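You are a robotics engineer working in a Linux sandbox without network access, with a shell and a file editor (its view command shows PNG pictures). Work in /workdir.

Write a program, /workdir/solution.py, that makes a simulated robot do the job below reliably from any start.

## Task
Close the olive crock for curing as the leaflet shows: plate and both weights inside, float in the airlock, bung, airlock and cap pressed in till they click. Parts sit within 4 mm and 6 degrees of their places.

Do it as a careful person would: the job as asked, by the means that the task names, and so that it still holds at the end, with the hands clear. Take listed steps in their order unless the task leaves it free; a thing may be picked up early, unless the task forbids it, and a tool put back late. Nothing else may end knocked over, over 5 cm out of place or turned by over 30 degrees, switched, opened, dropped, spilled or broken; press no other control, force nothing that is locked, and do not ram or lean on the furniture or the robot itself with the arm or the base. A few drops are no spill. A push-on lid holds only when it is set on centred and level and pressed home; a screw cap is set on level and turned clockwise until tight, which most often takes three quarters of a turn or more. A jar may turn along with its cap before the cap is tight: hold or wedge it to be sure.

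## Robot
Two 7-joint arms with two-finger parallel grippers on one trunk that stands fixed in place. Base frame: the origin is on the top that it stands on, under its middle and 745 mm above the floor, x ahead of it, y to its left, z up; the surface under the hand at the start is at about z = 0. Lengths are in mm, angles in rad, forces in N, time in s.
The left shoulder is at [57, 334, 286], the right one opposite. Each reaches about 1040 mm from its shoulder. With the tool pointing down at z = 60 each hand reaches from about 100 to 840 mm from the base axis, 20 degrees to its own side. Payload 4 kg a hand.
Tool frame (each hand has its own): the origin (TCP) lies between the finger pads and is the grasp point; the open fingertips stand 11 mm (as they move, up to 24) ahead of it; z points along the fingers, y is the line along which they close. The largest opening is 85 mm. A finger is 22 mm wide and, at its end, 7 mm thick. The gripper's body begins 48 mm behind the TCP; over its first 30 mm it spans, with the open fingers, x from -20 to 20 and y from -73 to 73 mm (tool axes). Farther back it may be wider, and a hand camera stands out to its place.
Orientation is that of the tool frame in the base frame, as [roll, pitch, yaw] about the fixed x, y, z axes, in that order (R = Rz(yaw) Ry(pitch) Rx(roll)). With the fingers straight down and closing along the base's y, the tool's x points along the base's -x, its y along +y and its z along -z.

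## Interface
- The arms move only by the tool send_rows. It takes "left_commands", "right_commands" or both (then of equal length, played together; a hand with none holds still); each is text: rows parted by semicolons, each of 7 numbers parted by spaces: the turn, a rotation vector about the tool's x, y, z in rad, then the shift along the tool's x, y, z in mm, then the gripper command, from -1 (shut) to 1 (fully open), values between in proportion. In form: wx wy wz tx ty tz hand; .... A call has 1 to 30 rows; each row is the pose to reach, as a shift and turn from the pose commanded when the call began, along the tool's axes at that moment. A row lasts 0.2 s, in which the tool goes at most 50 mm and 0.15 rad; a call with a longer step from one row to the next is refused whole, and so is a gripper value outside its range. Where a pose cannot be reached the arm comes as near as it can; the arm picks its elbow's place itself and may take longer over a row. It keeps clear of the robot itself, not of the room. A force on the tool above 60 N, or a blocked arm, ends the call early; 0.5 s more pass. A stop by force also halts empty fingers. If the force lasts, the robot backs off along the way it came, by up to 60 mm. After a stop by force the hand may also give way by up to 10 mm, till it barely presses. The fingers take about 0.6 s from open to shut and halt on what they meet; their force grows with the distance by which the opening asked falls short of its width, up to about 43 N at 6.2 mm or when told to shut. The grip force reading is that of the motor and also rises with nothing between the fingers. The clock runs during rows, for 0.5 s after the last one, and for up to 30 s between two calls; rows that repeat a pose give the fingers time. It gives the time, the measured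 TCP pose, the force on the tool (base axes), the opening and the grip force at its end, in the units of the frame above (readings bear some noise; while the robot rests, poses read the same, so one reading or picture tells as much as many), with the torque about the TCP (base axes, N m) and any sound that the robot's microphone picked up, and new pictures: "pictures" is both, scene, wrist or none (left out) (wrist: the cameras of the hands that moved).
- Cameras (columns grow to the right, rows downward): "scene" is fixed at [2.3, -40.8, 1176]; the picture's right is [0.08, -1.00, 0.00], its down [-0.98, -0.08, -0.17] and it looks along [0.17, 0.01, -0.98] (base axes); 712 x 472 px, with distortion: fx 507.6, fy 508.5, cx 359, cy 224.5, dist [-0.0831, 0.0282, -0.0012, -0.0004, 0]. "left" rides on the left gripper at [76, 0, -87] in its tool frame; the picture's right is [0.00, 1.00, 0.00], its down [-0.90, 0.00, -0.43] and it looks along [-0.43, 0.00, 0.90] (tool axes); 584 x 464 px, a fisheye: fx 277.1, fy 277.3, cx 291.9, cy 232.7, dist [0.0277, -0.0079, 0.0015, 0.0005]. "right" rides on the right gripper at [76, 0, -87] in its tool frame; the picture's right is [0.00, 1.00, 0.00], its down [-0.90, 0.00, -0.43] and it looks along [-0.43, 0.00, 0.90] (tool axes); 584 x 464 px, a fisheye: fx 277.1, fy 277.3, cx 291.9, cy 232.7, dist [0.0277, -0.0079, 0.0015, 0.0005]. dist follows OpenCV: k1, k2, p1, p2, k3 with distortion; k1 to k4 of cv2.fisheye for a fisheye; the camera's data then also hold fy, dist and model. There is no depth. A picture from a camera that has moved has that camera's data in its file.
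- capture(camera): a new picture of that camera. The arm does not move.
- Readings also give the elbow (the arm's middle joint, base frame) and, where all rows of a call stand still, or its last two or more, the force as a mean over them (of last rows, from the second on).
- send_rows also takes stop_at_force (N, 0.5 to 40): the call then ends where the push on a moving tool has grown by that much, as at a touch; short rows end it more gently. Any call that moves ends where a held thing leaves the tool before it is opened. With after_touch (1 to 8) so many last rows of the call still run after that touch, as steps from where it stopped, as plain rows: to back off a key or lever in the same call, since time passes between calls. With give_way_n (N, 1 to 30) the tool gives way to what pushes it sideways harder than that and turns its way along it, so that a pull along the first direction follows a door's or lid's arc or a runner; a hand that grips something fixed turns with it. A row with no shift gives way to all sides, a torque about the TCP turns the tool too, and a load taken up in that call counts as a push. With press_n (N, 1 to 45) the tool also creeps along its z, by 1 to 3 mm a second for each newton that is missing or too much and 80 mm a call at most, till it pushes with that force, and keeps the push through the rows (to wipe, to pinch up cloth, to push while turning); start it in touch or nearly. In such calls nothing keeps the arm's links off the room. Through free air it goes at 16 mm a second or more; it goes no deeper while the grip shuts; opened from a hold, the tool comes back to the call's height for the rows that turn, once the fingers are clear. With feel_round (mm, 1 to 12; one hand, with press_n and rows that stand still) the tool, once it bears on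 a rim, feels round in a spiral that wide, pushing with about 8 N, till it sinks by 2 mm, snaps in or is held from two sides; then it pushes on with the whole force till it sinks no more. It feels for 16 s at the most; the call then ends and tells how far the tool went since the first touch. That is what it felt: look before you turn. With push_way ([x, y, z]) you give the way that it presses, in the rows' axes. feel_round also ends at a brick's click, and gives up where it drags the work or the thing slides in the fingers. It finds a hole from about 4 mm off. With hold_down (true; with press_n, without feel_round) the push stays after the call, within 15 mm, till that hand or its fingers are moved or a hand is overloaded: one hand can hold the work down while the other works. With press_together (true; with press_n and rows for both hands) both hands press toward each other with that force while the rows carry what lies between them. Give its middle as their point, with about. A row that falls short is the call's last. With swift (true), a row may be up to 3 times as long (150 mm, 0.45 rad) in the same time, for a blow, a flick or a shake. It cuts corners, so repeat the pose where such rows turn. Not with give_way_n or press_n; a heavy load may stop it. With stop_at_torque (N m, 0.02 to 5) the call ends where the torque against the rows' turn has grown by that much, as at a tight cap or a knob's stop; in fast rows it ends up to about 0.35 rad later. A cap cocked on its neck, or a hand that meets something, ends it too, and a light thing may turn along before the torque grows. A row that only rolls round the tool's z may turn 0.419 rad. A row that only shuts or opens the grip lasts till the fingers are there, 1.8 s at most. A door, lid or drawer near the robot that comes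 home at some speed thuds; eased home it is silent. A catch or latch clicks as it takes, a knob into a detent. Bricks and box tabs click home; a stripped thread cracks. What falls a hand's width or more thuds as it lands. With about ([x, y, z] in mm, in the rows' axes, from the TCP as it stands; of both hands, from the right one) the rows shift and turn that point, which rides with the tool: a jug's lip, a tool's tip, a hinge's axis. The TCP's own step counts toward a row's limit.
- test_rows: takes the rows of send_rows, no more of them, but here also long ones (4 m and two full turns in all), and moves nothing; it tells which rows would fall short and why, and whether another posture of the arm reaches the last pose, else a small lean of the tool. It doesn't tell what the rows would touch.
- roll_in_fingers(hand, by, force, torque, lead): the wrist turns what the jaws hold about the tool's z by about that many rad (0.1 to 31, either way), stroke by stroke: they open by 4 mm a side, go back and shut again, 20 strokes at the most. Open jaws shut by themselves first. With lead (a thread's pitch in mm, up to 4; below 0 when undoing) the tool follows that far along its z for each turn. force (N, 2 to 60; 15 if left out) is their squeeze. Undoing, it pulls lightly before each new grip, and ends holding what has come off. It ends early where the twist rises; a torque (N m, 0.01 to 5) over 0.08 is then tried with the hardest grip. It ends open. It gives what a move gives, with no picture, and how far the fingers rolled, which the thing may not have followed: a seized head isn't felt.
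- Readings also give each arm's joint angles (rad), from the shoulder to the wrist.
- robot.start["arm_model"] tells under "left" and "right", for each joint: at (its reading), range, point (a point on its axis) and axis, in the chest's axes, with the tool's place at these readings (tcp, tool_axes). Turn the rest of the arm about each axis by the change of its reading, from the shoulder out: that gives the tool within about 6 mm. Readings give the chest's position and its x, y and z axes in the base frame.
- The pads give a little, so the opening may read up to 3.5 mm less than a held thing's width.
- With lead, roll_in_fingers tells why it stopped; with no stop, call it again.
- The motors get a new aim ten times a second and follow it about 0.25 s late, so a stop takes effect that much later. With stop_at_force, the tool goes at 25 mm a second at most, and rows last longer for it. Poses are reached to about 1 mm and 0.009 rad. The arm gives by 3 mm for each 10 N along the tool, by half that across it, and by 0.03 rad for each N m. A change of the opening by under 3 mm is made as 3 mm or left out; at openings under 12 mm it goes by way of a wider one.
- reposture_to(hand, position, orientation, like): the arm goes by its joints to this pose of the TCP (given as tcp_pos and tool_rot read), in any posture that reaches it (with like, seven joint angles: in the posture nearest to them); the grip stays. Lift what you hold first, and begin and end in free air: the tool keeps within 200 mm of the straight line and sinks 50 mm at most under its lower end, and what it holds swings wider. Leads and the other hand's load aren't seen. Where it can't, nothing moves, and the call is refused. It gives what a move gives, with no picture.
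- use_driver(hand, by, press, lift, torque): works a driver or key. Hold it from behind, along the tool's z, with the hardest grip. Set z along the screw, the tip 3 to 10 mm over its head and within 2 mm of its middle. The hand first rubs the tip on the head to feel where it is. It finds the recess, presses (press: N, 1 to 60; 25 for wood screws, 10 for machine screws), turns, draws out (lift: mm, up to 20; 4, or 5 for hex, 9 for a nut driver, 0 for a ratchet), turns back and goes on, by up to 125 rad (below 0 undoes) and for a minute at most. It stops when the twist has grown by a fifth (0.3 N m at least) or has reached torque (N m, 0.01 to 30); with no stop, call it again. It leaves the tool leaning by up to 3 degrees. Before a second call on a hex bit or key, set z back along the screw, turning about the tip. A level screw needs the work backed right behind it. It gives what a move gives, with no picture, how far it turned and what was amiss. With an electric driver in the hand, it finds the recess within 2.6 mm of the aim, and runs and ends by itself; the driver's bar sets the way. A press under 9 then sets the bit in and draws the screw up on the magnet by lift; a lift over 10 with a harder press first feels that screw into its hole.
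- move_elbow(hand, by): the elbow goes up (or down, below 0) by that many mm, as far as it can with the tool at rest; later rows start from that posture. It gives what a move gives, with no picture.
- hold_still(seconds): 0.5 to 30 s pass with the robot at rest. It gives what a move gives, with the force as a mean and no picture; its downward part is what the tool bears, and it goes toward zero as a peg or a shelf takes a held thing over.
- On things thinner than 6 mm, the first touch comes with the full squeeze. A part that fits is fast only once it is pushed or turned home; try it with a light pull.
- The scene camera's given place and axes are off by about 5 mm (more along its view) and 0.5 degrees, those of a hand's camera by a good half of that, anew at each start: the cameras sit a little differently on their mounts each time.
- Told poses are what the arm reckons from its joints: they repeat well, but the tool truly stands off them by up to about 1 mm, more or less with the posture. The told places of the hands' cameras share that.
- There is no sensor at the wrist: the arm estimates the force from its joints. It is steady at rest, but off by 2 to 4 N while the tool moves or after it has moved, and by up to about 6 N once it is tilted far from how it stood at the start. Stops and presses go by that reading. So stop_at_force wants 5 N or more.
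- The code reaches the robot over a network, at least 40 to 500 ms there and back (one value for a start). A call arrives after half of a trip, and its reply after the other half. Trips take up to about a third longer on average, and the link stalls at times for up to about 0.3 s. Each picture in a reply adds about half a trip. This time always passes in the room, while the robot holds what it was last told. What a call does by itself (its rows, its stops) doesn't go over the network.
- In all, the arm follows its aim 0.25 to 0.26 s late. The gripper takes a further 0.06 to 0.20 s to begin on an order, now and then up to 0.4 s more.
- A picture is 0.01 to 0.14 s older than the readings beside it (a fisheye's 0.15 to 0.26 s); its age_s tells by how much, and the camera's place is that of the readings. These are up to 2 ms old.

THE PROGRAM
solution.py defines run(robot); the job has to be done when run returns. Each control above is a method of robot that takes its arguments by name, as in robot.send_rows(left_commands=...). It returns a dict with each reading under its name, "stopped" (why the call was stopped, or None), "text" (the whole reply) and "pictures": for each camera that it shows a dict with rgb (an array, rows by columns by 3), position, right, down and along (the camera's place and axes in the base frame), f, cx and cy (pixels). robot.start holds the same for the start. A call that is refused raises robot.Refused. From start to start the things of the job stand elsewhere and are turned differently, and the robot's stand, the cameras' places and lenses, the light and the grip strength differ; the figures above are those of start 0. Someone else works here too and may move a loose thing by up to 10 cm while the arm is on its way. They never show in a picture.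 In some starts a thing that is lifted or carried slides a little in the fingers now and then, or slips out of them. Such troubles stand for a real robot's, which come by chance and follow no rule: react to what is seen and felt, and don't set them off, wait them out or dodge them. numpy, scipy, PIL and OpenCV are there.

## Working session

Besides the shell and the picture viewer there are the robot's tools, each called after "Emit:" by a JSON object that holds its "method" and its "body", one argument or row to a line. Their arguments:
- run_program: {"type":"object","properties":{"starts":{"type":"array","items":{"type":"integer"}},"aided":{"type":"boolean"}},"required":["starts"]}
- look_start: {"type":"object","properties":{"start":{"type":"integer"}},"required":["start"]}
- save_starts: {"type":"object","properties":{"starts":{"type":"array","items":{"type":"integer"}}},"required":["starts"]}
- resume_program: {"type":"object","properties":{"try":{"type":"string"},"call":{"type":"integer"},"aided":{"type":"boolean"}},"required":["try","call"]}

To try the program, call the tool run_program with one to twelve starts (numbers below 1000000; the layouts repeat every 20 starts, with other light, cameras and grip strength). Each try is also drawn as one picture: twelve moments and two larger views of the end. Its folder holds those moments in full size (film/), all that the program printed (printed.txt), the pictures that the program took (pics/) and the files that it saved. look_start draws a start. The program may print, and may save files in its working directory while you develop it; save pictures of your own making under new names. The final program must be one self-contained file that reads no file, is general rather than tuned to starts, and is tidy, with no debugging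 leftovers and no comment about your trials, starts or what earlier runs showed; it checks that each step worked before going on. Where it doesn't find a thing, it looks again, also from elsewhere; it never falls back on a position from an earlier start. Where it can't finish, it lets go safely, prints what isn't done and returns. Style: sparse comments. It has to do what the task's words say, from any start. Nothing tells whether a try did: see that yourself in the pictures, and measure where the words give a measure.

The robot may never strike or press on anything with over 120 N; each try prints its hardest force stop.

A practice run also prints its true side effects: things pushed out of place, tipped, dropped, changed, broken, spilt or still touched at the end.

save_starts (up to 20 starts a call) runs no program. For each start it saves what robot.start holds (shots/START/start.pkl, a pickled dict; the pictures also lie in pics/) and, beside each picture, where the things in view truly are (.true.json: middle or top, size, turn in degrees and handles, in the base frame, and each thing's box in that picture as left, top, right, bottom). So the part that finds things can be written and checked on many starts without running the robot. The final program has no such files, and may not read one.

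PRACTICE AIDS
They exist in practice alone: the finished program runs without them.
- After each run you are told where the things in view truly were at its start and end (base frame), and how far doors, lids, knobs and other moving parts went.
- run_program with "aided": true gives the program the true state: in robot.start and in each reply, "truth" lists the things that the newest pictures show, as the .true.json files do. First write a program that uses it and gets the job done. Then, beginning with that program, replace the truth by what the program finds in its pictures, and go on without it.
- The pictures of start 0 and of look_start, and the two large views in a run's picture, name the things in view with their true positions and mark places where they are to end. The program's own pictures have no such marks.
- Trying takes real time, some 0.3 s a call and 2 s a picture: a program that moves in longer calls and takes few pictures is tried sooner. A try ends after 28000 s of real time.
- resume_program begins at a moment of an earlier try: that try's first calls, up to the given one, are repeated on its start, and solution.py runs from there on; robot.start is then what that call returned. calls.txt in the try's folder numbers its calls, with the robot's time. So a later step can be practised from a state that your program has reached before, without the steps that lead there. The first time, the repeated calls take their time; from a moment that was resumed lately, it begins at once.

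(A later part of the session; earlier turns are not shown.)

View /workdir/view/m0.png

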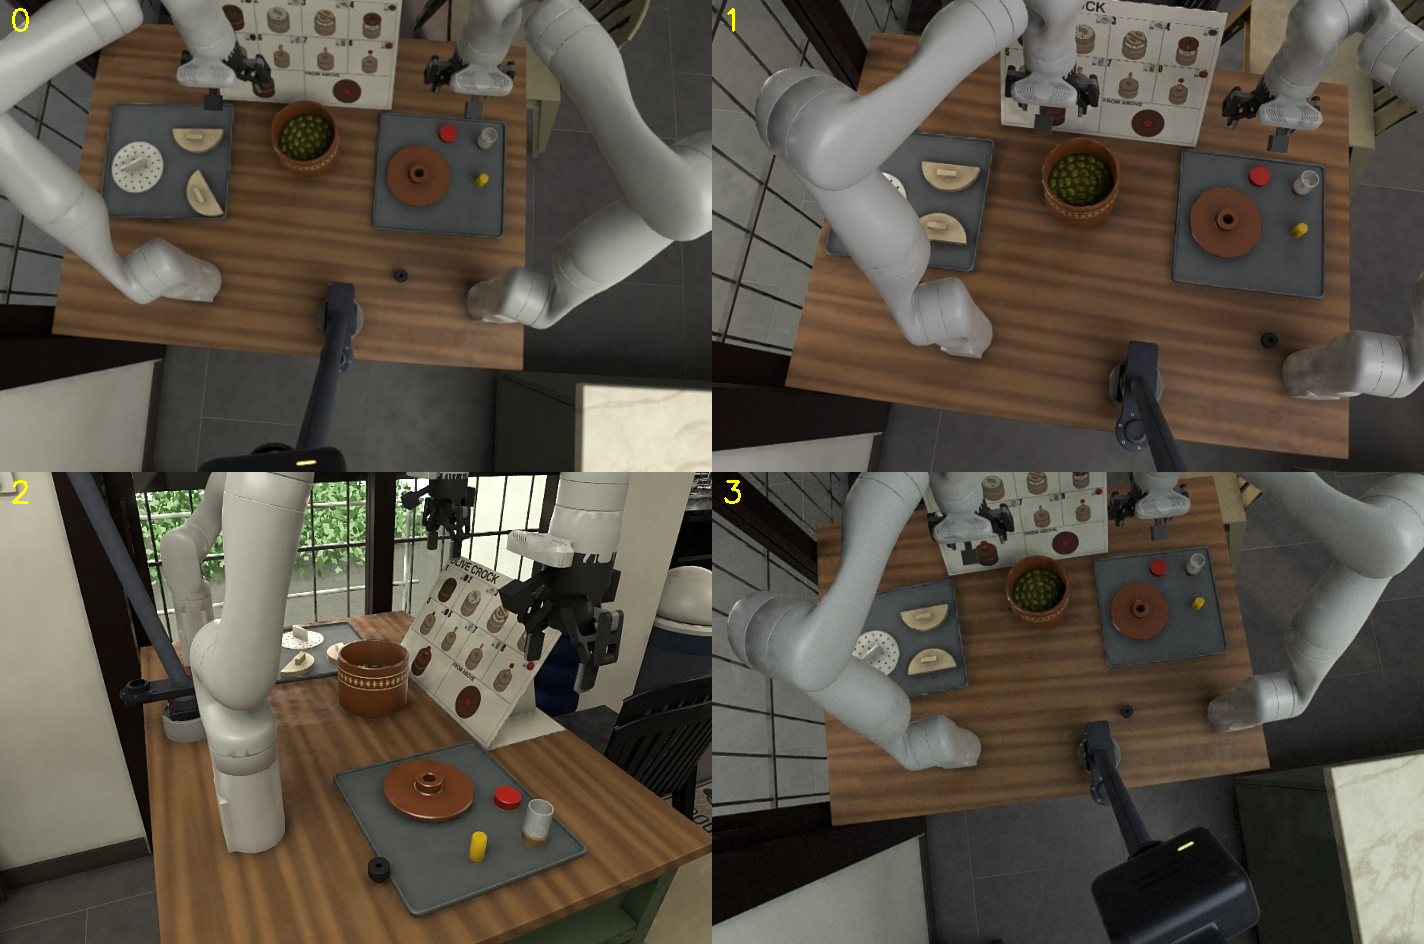

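View /workdir/view/m4.png

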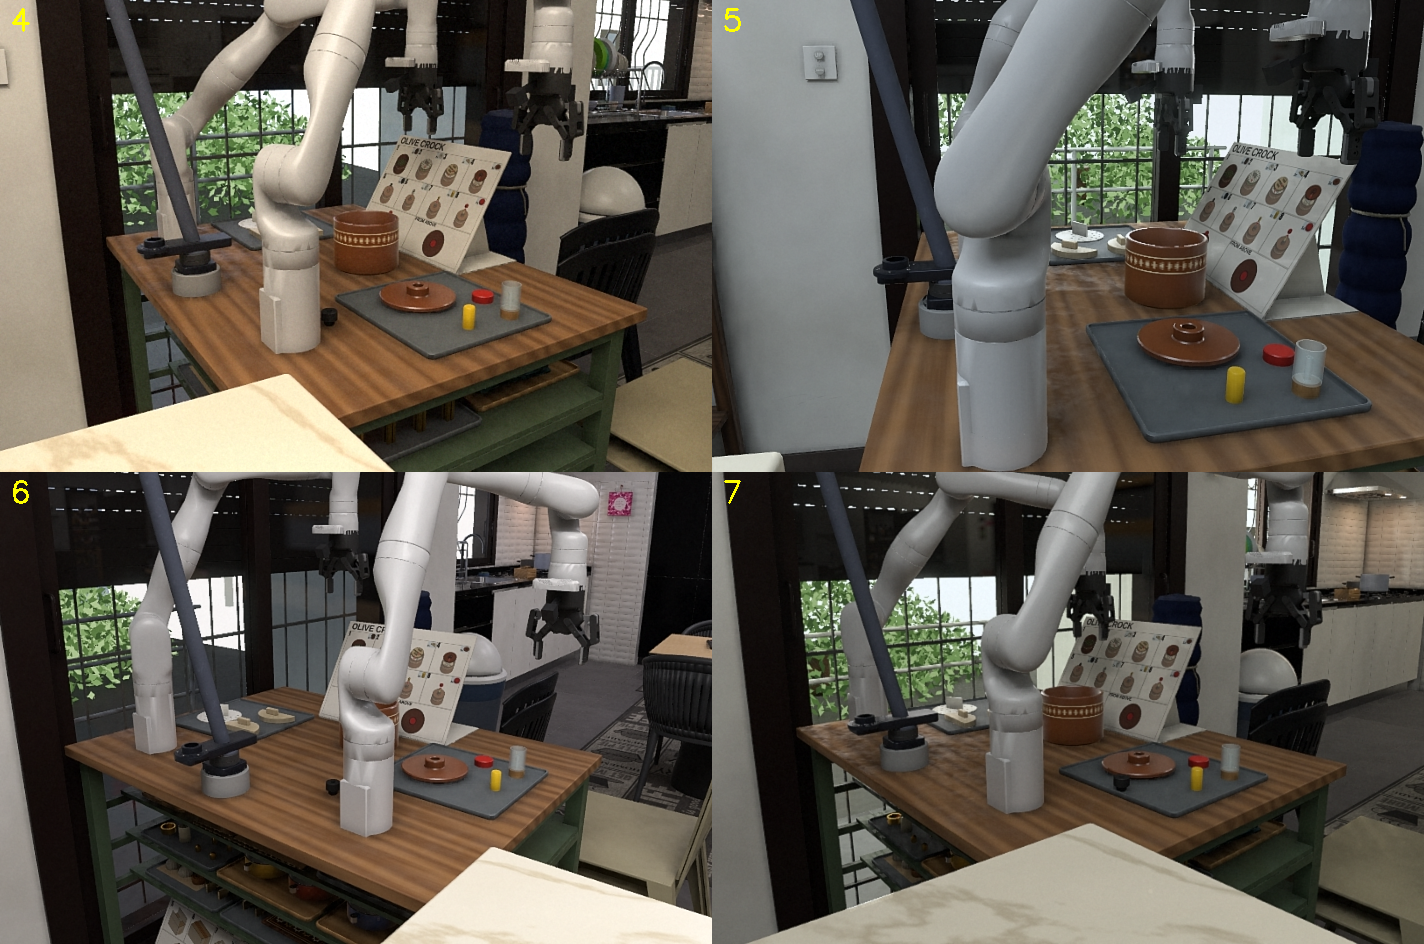

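View /workdir/view/m8.png

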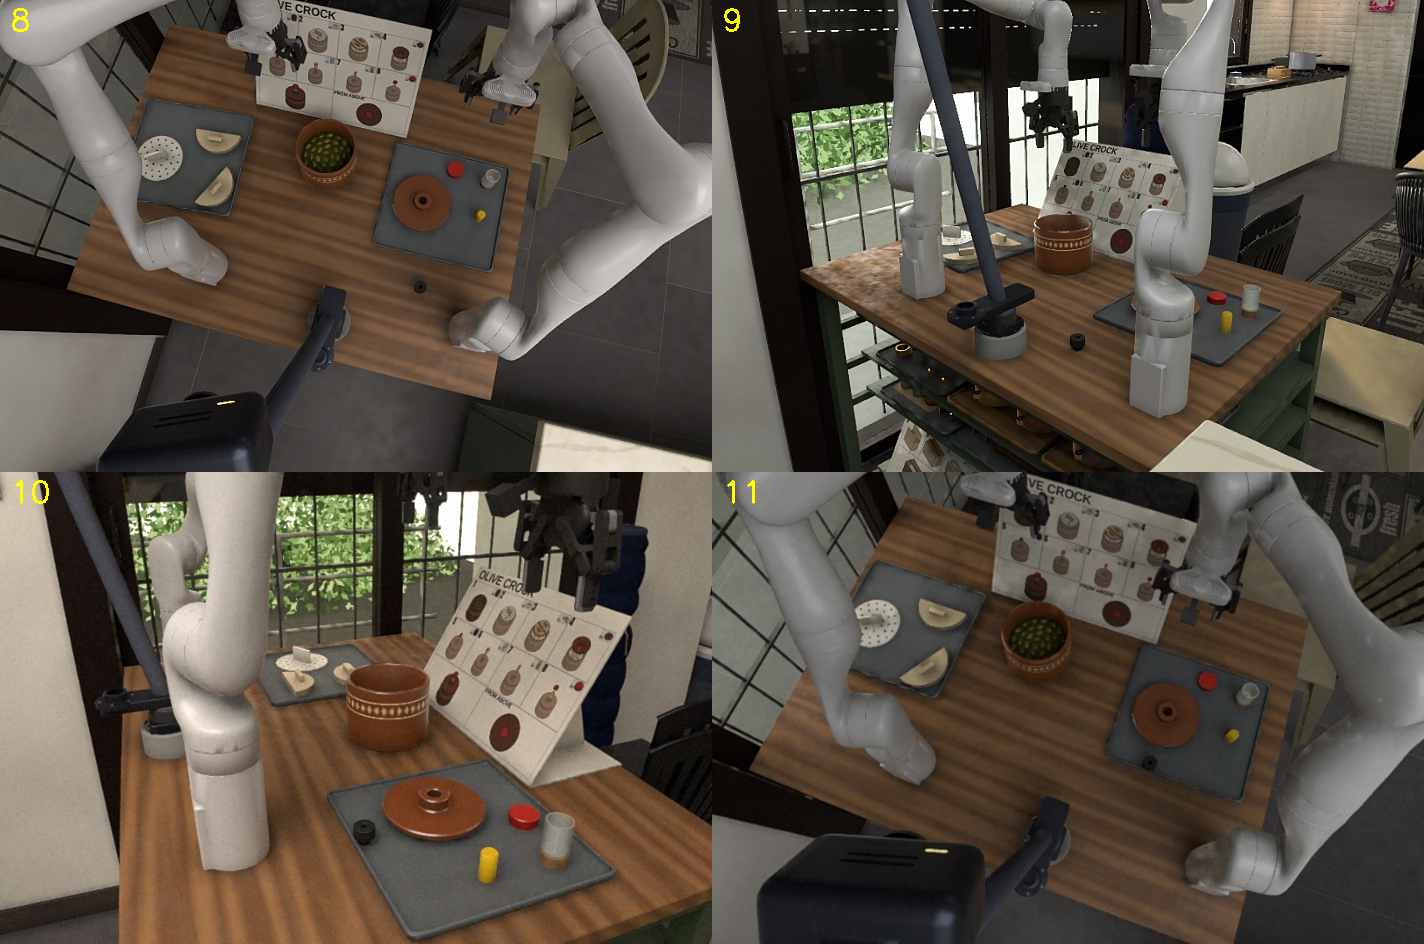

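View /workdir/view/m12.png

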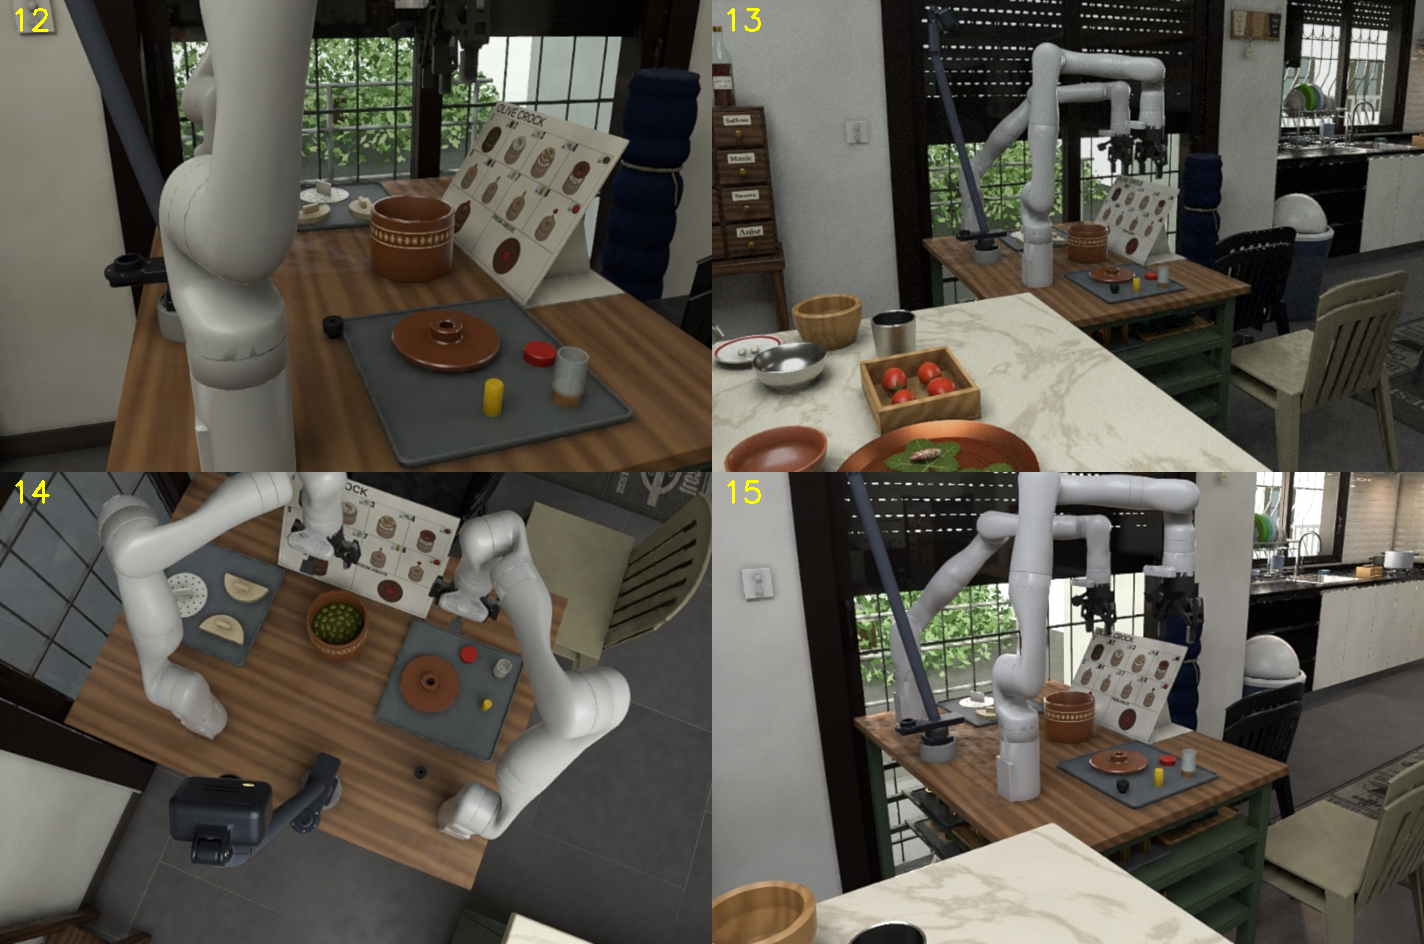

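View /workdir/view/m16.png

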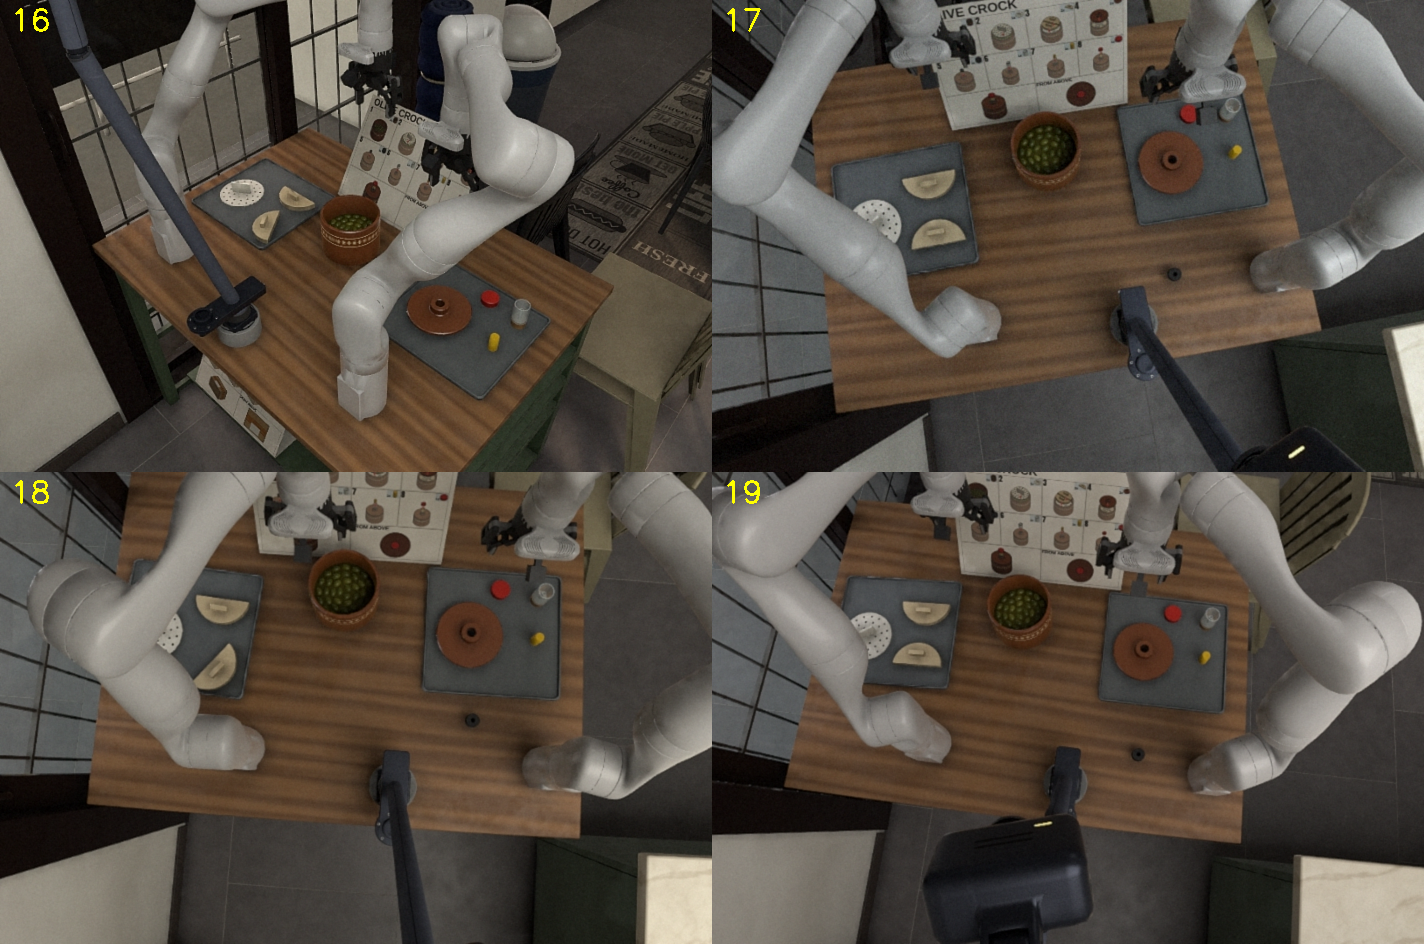

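```bash
cd /workdir; cat > dev/base.py <<'E'
import numpy as np, cv2, pickle
from scipy.spatial.transform import Rotation as Rot

DOWN = np.diag([-1.0, 1.0, -1.0])
def rz(a): return Rot.from_euler('z', a).as_matrix()
def ry(a): return Rot.from_euler('y', a).as_matrix()
def rx(a): return Rot.from_euler('x', a).as_matrix()

class Arm:
    def __init__(s, robot, side):
        s.robot, s.side, s.grip, s.last = robot, side, 1.0, robot.start
        s.grip = 1.0
    def __getitem__(s, k): return s.last[f'{s.side}_{k}']
    @property
    def p(s): return np.array(s['tcp_pos'], float)
    @property
    def R(s): return Rot.from_euler('xyz', s['tool_rot']).as_matrix()
    def send(s, rows, **kw):
        kw.setdefault('pictures', 'none')
        txt = '; '.join(' '.join(f'{v:.4f}' for v in r) for r in rows)
        s.last = s.robot.send_rows(**{f'{s.side}_commands': txt}, **kw)
        return s.last
    def move(s, p=None, R=None, grip=None, step=45, **kw):
        p = s.p if p is None else np.array(p, float)
        R = s.R if R is None else R
        if grip is not None: s.grip = grip
        while True:
            d = s.R.T @ (p - s.p); w = Rot.from_matrix(s.R.T @ R).as_rotvec()
            n = max(1, int(np.ceil(max(np.linalg.norm(d) / step, np.linalg.norm(w) / 0.14))))
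            rows = [[*(w * i / n), *(d * i / n), s.grip] for i in range(1, min(n, 29) + 1)]
            r = s.send(rows + rows[-1:], **kw)
            if n <= 29 or r['stopped']: return r
    def look(s, name=None):
        r = s.robot.capture(camera=s.side)
        pic = r['pictures'][s.side]
        if name:
            pickle.dump((pic, r.get('truth'), s.last['text']), open(name + '.pkl', 'wb'))
        return pic
E
cat > dev/e1.py <<'E'
def run(robot):
    L, R = Arm(robot, 'left'), Arm(robot, 'right')
    print(robot.start.get('truth'))
    r = L.move([440, 127, 330], ry(-0.6) @ DOWN); print(r['text']); print(r.keys())
    L.look('leaf1')
    r = L.move([480, 220, 290], ry(-0.7) @ DOWN); print(r['text'])
    L.look('leaf2')
    r = L.move([480, 30, 290], ry(-0.7) @ DOWN); print(r['text'])
    L.look('leaf3')
    r = L.move([400, 200, 330], DOWN)
    r = L.move([430, 109, 200], DOWN); L.look('crock')
    r = L.move([400, 380, 200], DOWN)
    r = L.move([430, 380, 90], DOWN); L.look('w1')
    r = L.move([370, 521, 90], DOWN); L.look('plate')
    r = R.move([390, -156, 100], DOWN); R.look('lid')
    r = R.move([470, -290, 110], DOWN); R.look('body')
    r = R.move([470, -290, 200], DOWN)
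    r = R.move([170, -129, 200], DOWN); print(r['text'])
    r = R.move([170, -129, 60], DOWN); R.look('bung'); print(r['text'])
E
cat dev/base.py dev/e1.py > solution.py
```

```text
(no output)
```

Emit:
{"method": "run_program", "body": {
  "starts": [0],
  "aided": true
}}

```text
start 0: the program ran to its end; ended at 34 s after 22 calls; force stops 0; side effects: none; picture: runs/003_start0/film.png
truly, at the start (base frame, mm): olive crock middle [397.0, 109.0, 58.0], turned 21.0 degrees; pressing plate middle [321.0, 521.0, 24.0], turned -57.0 degrees; half-moon weight middle [255.0, 353.0, 22.0], turned 36.0 degrees; half-moon weight middle [394.0, 380.0, 22.0], turned 93.0 degrees; crock lid middle [344.0, -156.0, 22.0], turned -90.0 degrees; airlock float middle [340.0, -306.0, 25.0], turned -90.0 degrees; rubber bung middle [104.0, -129.0, 14.0], turned -127.0 degrees; airlock body middle [437.0, -311.0, 38.0], turned -90.0 degrees; airlock cap middle [453.0, -224.0, 13.0], turned -90.0 degrees; olive crock leaflet middle [605.0, 127.0, 133.0], turned -90.0 degrees; airlock tray middle [353.0, -211.0, 11.0], turned -90.0 degrees; weights tray middle [344.0, 450.0, 6.0], turned -87.0 degrees
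truly, at the end (base frame, mm): olive crock middle [397.0, 109.0, 58.0], turned 21.0 degrees; pressing plate middle [321.0, 521.0, 24.0], turned -57.0 degrees; half-moon weight middle [255.0, 353.0, 22.0], turned 36.0 degrees; half-moon weight middle [394.0, 380.0, 22.0], turned 93.0 degrees; crock lid middle [344.0, -156.0, 22.0], turned -90.0 degrees; airlock float middle [340.0, -306.0, 25.0], turned -90.0 degrees; rubber bung middle [104.0, -129.0, 14.0], turned -127.0 degrees; airlock body middle [437.0, -311.0, 38.0], turned -90.0 degrees; airlock cap middle [453.0, -224.0, 13.0], turned -90.0 degrees; weights tray middle [344.0, 450.0, 6.0], turned -87.0 degrees; airlock tray middle [353.0, -211.0, 11.0], turned -90.0 degrees; balcony door left sash middle [289.0, 741.0, 362.0], slid to 0.0 (shut 0.0, open 600.0)
truly, parts that move: balcony door left sash slides from 0 (shut) to 600 (open) mm: 0 at the start, 0 to 0 on the way, 0 at the end
 position: [-0.1, 0.0, 285.7]
chest axes: [[1.0, 0.0, 0.0], [0.0, 1.0, 0.0], [0.0, 0.0, 1.0]]
clock: 7.3
left_tcp_pos: [480.1, 29.5, 289.9]
left_tool_rot: [-3.14, 0.701, -3.138]
left_contact_force: [-0.1, 0.0, -0.2]
left_moment: [-0.11, 0.13, 0.09]
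left_finger_gap: 85.3
left_grasp_force: 0.0
left_joint angles: [0.138, 0.489, -1.133, 1.848, 1.265, 1.157, 1.353]
left_elbow: [252.0, 312.0, 660.0]
right_tcp_pos: [416.1, -196.4, 331.7]
right_tool_rot: [3.141, 0.002, 3.14]
right_contact_force: [-0.1, 0.0, -0.1]
right_moment: [-0.01, 0.0, -0.01]
right_finger_gap: 85.3
right_grasp_force: 0.1
right_joint angles: [-0.318, 0.267, -0.873, 1.569, 0.208, 1.4, 2.566]
right_elbow: [159.0, -371.0, 693.1]
left joints allow a turn about the tool's z of: [1.745, -4.538]
chest position: [-0.1, 0.0, 285.7]
chest axes: [[1.0, -0.0001, 0.0], [0.0001, 1.0, 0.0], [0.0, 0.0, 1.0]]
clock: 30.7
left_tcp_pos: [369.4, 521.4, 90.3]
left_tool_rot: [3.138, 0.002, -3.136]
left_contact_force: [0.1, -0.5, 0.1]
left_moment: [0.14, -0.01, 0.09]
left_finger_gap: 85.3
left_grasp_force: 0.0
left_joint angles: [-1.358, 0.984, -1.365, 2.063, 1.112, 1.147, 2.595]
left_elbow: [123.2, 671.1, 523.8]
right_tcp_pos: [169.4, -130.6, 198.8]
right_tool_rot: [-3.138, 0.0, -3.135]
right_contact_force: [0.1, -0.8, 0.6]
right_moment: [0.24, -0.21, 0.08]
right_finger_gap: 85.3
right_grasp_force: 0.2
right_joint angles: [-0.215, -0.038, -1.213, 2.264, -0.042, 0.895, 2.178]
right_elbow: [36.9, -335.1, 706.0]
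right joints allow a turn about the tool's z of: [3.84, -0.873]
chest position: [-0.1, 0.0, 285.7]
chest axes: [[1.0, 0.0, 0.0], [0.0, 1.0, 0.0], [0.0, 0.0, 1.0]]
hardest press of base, trunk or arm so far: 33 N
clock: 32.9
left_tcp_pos: [369.4, 521.5, 90.3]
left_tool_rot: [3.138, 0.002, -3.136]
left_contact_force: [0.1, -0.4, 0.1]
left_moment: [0.14, -0.01, 0.1]
left_finger_gap: 85.3
left_grasp_force: 0.0
left_joint angles: [-1.358, 0.984, -1.365, 2.063, 1.112, 1.147, 2.595]
left_elbow: [123.2, 671.1, 523.8]
right_tcp_pos: [170.4, -128.5, 59.7]
right_tool_rot: [-3.142, 0.004, 3.14]
right_contact_force: [0.6, -0.8, 1.2]
right_moment: [0.07, 0.07, 0.1]
right_finger_gap: 85.3
right_grasp_force: 0.0
right_joint angles: [0.646, 0.452, -0.546, 2.513, 0.794, 0.326, 1.227]
right_elbow: [208.0, -226.1, 666.0]
right joints allow a turn about the tool's z of: [5.236, -2.443]
chest position: [-0.1, 0.0, 285.7]
chest axes: [[1.0, 0.0, 0.0], [0.0, 1.0, 0.0], [0.0, 0.0, 1.0]]
hardest press of base, trunk or arm so far: 33 N
```

```bash
cd /workdir; ls -R runs/003_start0 | head -70; cat runs/003_start0/calls.txt; cut -c1-600 runs/003_start0/printed.txt | head -30
```

```text
runs/003_start0:
body.pkl
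bung.pkl
calls.txt
crock.pkl
film
film.png
leaf1.pkl
leaf2.pkl
leaf3.pkl
lid.pkl
pics
plate.pkl
printed.txt
solution.py
w1.pkl

runs/003_start0/film:
00_0s.png
01_7s.png
02_7s.png
03_12s.png
04_18s.png
05_18s.png
06_23s.png
07_23s.png
08_28s.png
09_33s.png
10_33s.png
11_34s.png

runs/003_start0/pics:
000_left.json
000_left.png
000_right.json
000_right.png
000_scene.json
000_scene.png
002_left.json
002_left.png
004_left.json
004_left.png
007_left.json
007_left.png
010_left.json
010_left.png
014_left.json
014_left.png
017_left.json
017_left.png
020_right.json
020_right.png
022_right.json
022_right.png
027_right.json
027_right.png
1 1.9 s send_rows
2 2.4 s capture
3 4.3 s send_rows
4 4.8 s capture
5 7.3 s send_rows
6 7.7 s capture
7 10.2 s send_rows
8 12.1 s send_rows
9 12.5 s capture
10 15.3 s send_rows
11 17.1 s send_rows
12 17.5 s capture
13 19.8 s send_rows
14 20.2 s capture
15 22.9 s send_rows
16 23.3 s capture
17 25.6 s send_rows
18 26.0 s capture
19 28.1 s send_rows
20 30.7 s send_rows
21 32.9 s send_rows
22 33.3 s capture
[{'name': 'olive crock', 'centre': [397.0, 109.0, 58.0], 'size': [150.0, 150.0, 115.0], 'yaw': 21.0, 'tilt': 0, 'foot_top_z': [0.0, 115.0]}, {'name': 'pressing plate', 'centre': [321.0, 521.0, 24.0], 'size': [127.0, 127.0, 38.0], 'yaw': -57.0, 'tilt': 0, 'foot_top_z': [5.0, 43.0]}, {'name': 'half-moon weight', 'centre': [255.0, 353.0, 22.0], 'size': [124.0, 57.0, 34.0], 'yaw': 36.0, 'tilt': 0, 'foot_top_z': [5.0, 39.0]}, {'name': 'half-moon weight', 'centre': [394.0, 380.0, 22.0], 'size': [124.0, 57.0, 34.0], 'yaw': 93.0, 'tilt': 0, 'foot_top_z': [5.0, 39.0]}, {'name': 'crock lid', 'centre': [
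clock: 1.9
left_tcp_pos: [439.7, 127.3, 330.1]
left_tool_rot: [3.136, 0.597, 3.138]
left_contact_force: [2.4, 1.7, 1.7]
left_moment: [-0.31, 0.55, -0.27]
left_finger_gap: 85.3
left_grasp_force: 0.0
left_joint angles: [-0.546, 0.15, -1.443, 1.939, 0.78, 0.918, 1.871]
left_elbow: [103.0, 369.0, 703.0]
right_tcp_pos: [416.0, -196.3, 331.7]
right_tool_rot: [3.141, 0.002, 3.14]
right_contact_force: [0.0, -0.1, 0.0]
right_moment: [0.03, -0.01, 0.0]
right_finger_gap: 85.3
right_grasp_force: 0.0
right_joint angles: [-0.318, 0.267, -0.873, 1.569, 0.208, 1.4, 2.566]
right_elbow: [159.1, -370.0, 693.0]
left joints allow a turn about the tool's z of: [1.571, -5.061]
chest position: [-0.1, 0.0, 285.7]
chest axes: [[1.0, 0.0, 0.0], [0.0, 1.0, 0.0], [0.0, 0.0, 1.0]]
dict_keys(['stopped', 'text', 'clock', 'left_tcp_pos', 'left_tool_rot', 'left_contact_force', 'left_moment', 'left_finger_gap', 'left_grasp_force', 'left_joint angles', 'left_elbow', 'right_tcp_pos', 'right_tool_rot', 'right_contact_force', 'right_moment', 'right_finger_gap', 'right_grasp_force', 'right_joint angles', 'right_elbow', "left joints allow a turn about the tool's z of", 'chest position', 'chest axes', 'truth', 'pictures'])
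clock: 4.3
left_tcp_pos: [480.3, 219.7, 289.4]
left_tool_rot: [-3.138, 0.703, -3.14]
left_contact_force: [0.4, -0.1, 0.9]
left_moment: [-0.1, 0.17, 0.01]
left_finger_gap: 85.3
left_grasp_force: 0.0
left_joint angles: [-1.026, 0.162, -1.592, 2.183, 1.065, 0.559, 1.805]
```

View /workdir/runs/003_start0/film.png

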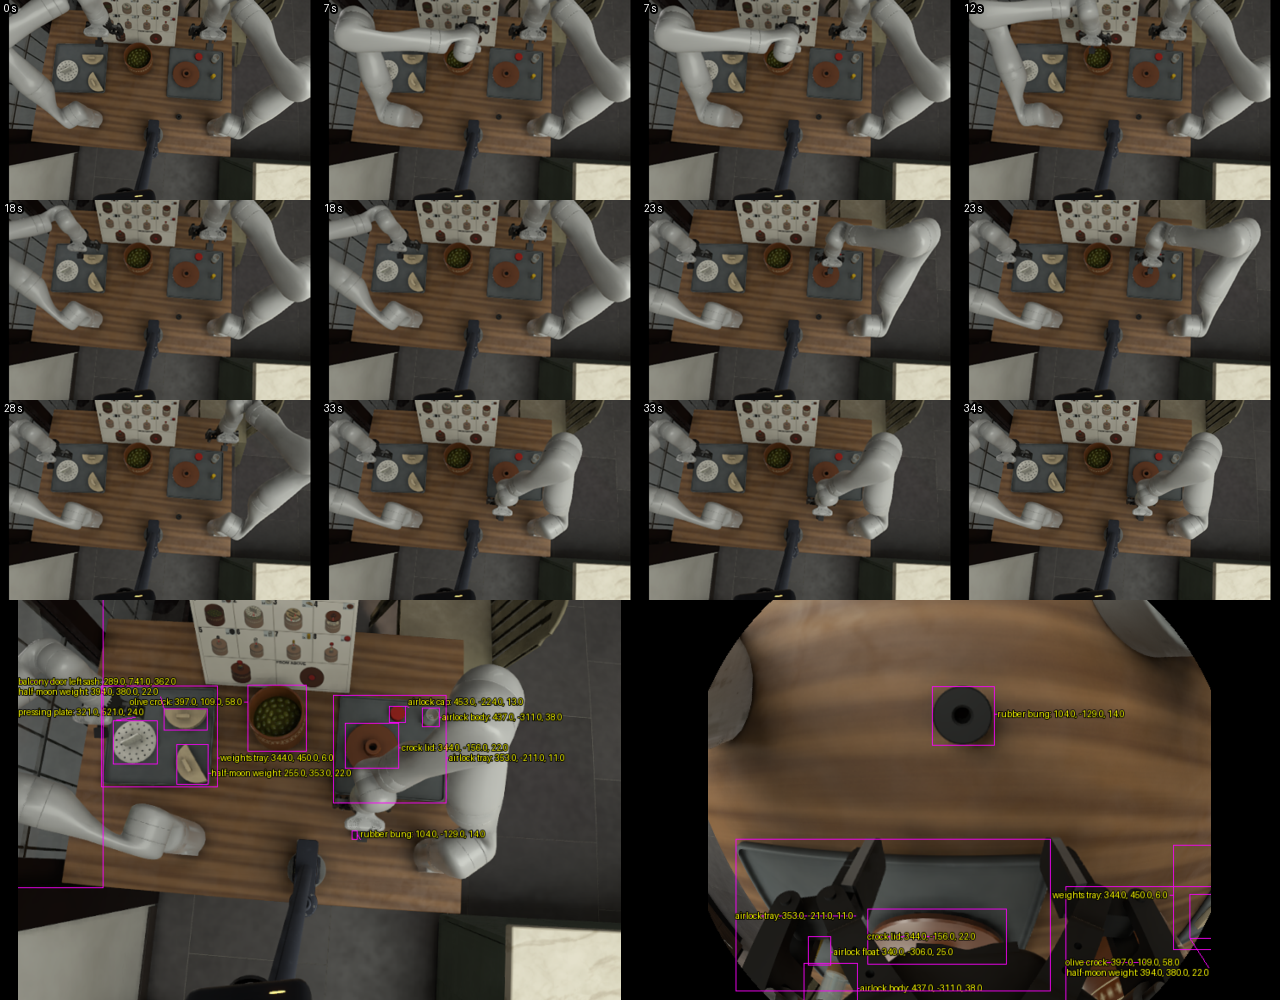

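```bash
cd /workdir; cat > dev/cam.py <<'E'
import numpy as np, cv2, pickle
def project(pic, P):
    d = np.asarray(P, float) - pic['position']
    x, y, z = d @ pic['right'], d @ pic['down'], d @ pic['along']
    k = pic['dist']
    if pic['model'] == 'fisheye':
        r = np.hypot(x, y) + 1e-9; t = np.arctan2(r, z); t2 = t * t
        s = t * (1 + t2 * (k[0] + t2 * (k[1] + t2 * (k[2] + t2 * k[3])))) / r
        u, v = x * s, y * s
    else:
        x, y = x / z, y / z; r2 = x * x + y * y
        g = 1 + r2 * (k[0] + r2 * (k[1] + r2 * k[4]))
        u = x * g + 2 * k[2] * x * y + k[3] * (r2 + 2 * x * x)
        v = y * g + k[2] * (r2 + 2 * y * y) + 2 * k[3] * x * y
    return np.stack([u * pic['f'] + pic['cx'], v * pic['fy'] + pic['cy']], -1)
def ray(pic, uv):
    uv=np.asarray(uv,float)
    x=(uv[...,0]-pic['cx'])/pic['f']; y=(uv[...,1]-pic['cy'])/pic['fy']
    r=np.hypot(x,y)+1e-12; t=r.copy(); k=pic['dist']
    for _ in range(8):
        t2=t*t; t=r/(1 + t2 * (k[0] + t2 * (k[1] + t2 * (k[2] + t2 * k[3]))))
    s=np.sin(t)/r
    return (x*s)[...,None]*pic['right']+(y*s)[...,None]*pic['down']+np.cos(t)[...,None]*pic['along']
def plane(pic, o, a, b, w, h, res):
    u=(np.arange(int(w/res))-(w/res-1)/2)*res; v=(np.arange(int(h/res))-(h/res-1)/2)*res
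    P=np.asarray(o,float)+u[None,:,None]*np.asarray(a,float)+v[:,None,None]*np.asarray(b,float)
    m=project(pic,P).astype(np.float32)
    return cv2.remap(pic['rgb'],m[...,0],m[...,1],cv2.INTER_CUBIC)
def top(pic,c,w,res): return plane(pic,c,[0,-1,0],[-1,0,0],w,w,res)
def load(p): return pickle.load(open(p,'rb'))[0]
def save(n,im): cv2.imwrite('/workdir/view/'+n+'.png',np.ascontiguousarray(im[...,::-1]) if im.ndim==3 else im)
E
python3 - <<'E'
import sys; sys.path.insert(0,'dev')
from cam import *
a=np.radians(60)
ims=[]
for n in ['leaf2','leaf3']:
    p=load(f'runs/003_start0/{n}.pkl')
    y={'leaf2':230,'leaf3':25}[n]
    ims.append(plane(p,[585,y,133],[0,-1,0],[-np.cos(a),0,-np.sin(a)],240,330,0.33))
save('leaf',np.hstack(ims))
ims=[load(f'runs/003_start0/{n}.pkl')['rgb'][::-1,::-1] for n in ['crock','w1','plate','lid','body','leaf1']]
save('parts',np.vstack([np.hstack(ims[:3]),np.hstack(ims[3:])]))
E
```

```text
(no output)
```

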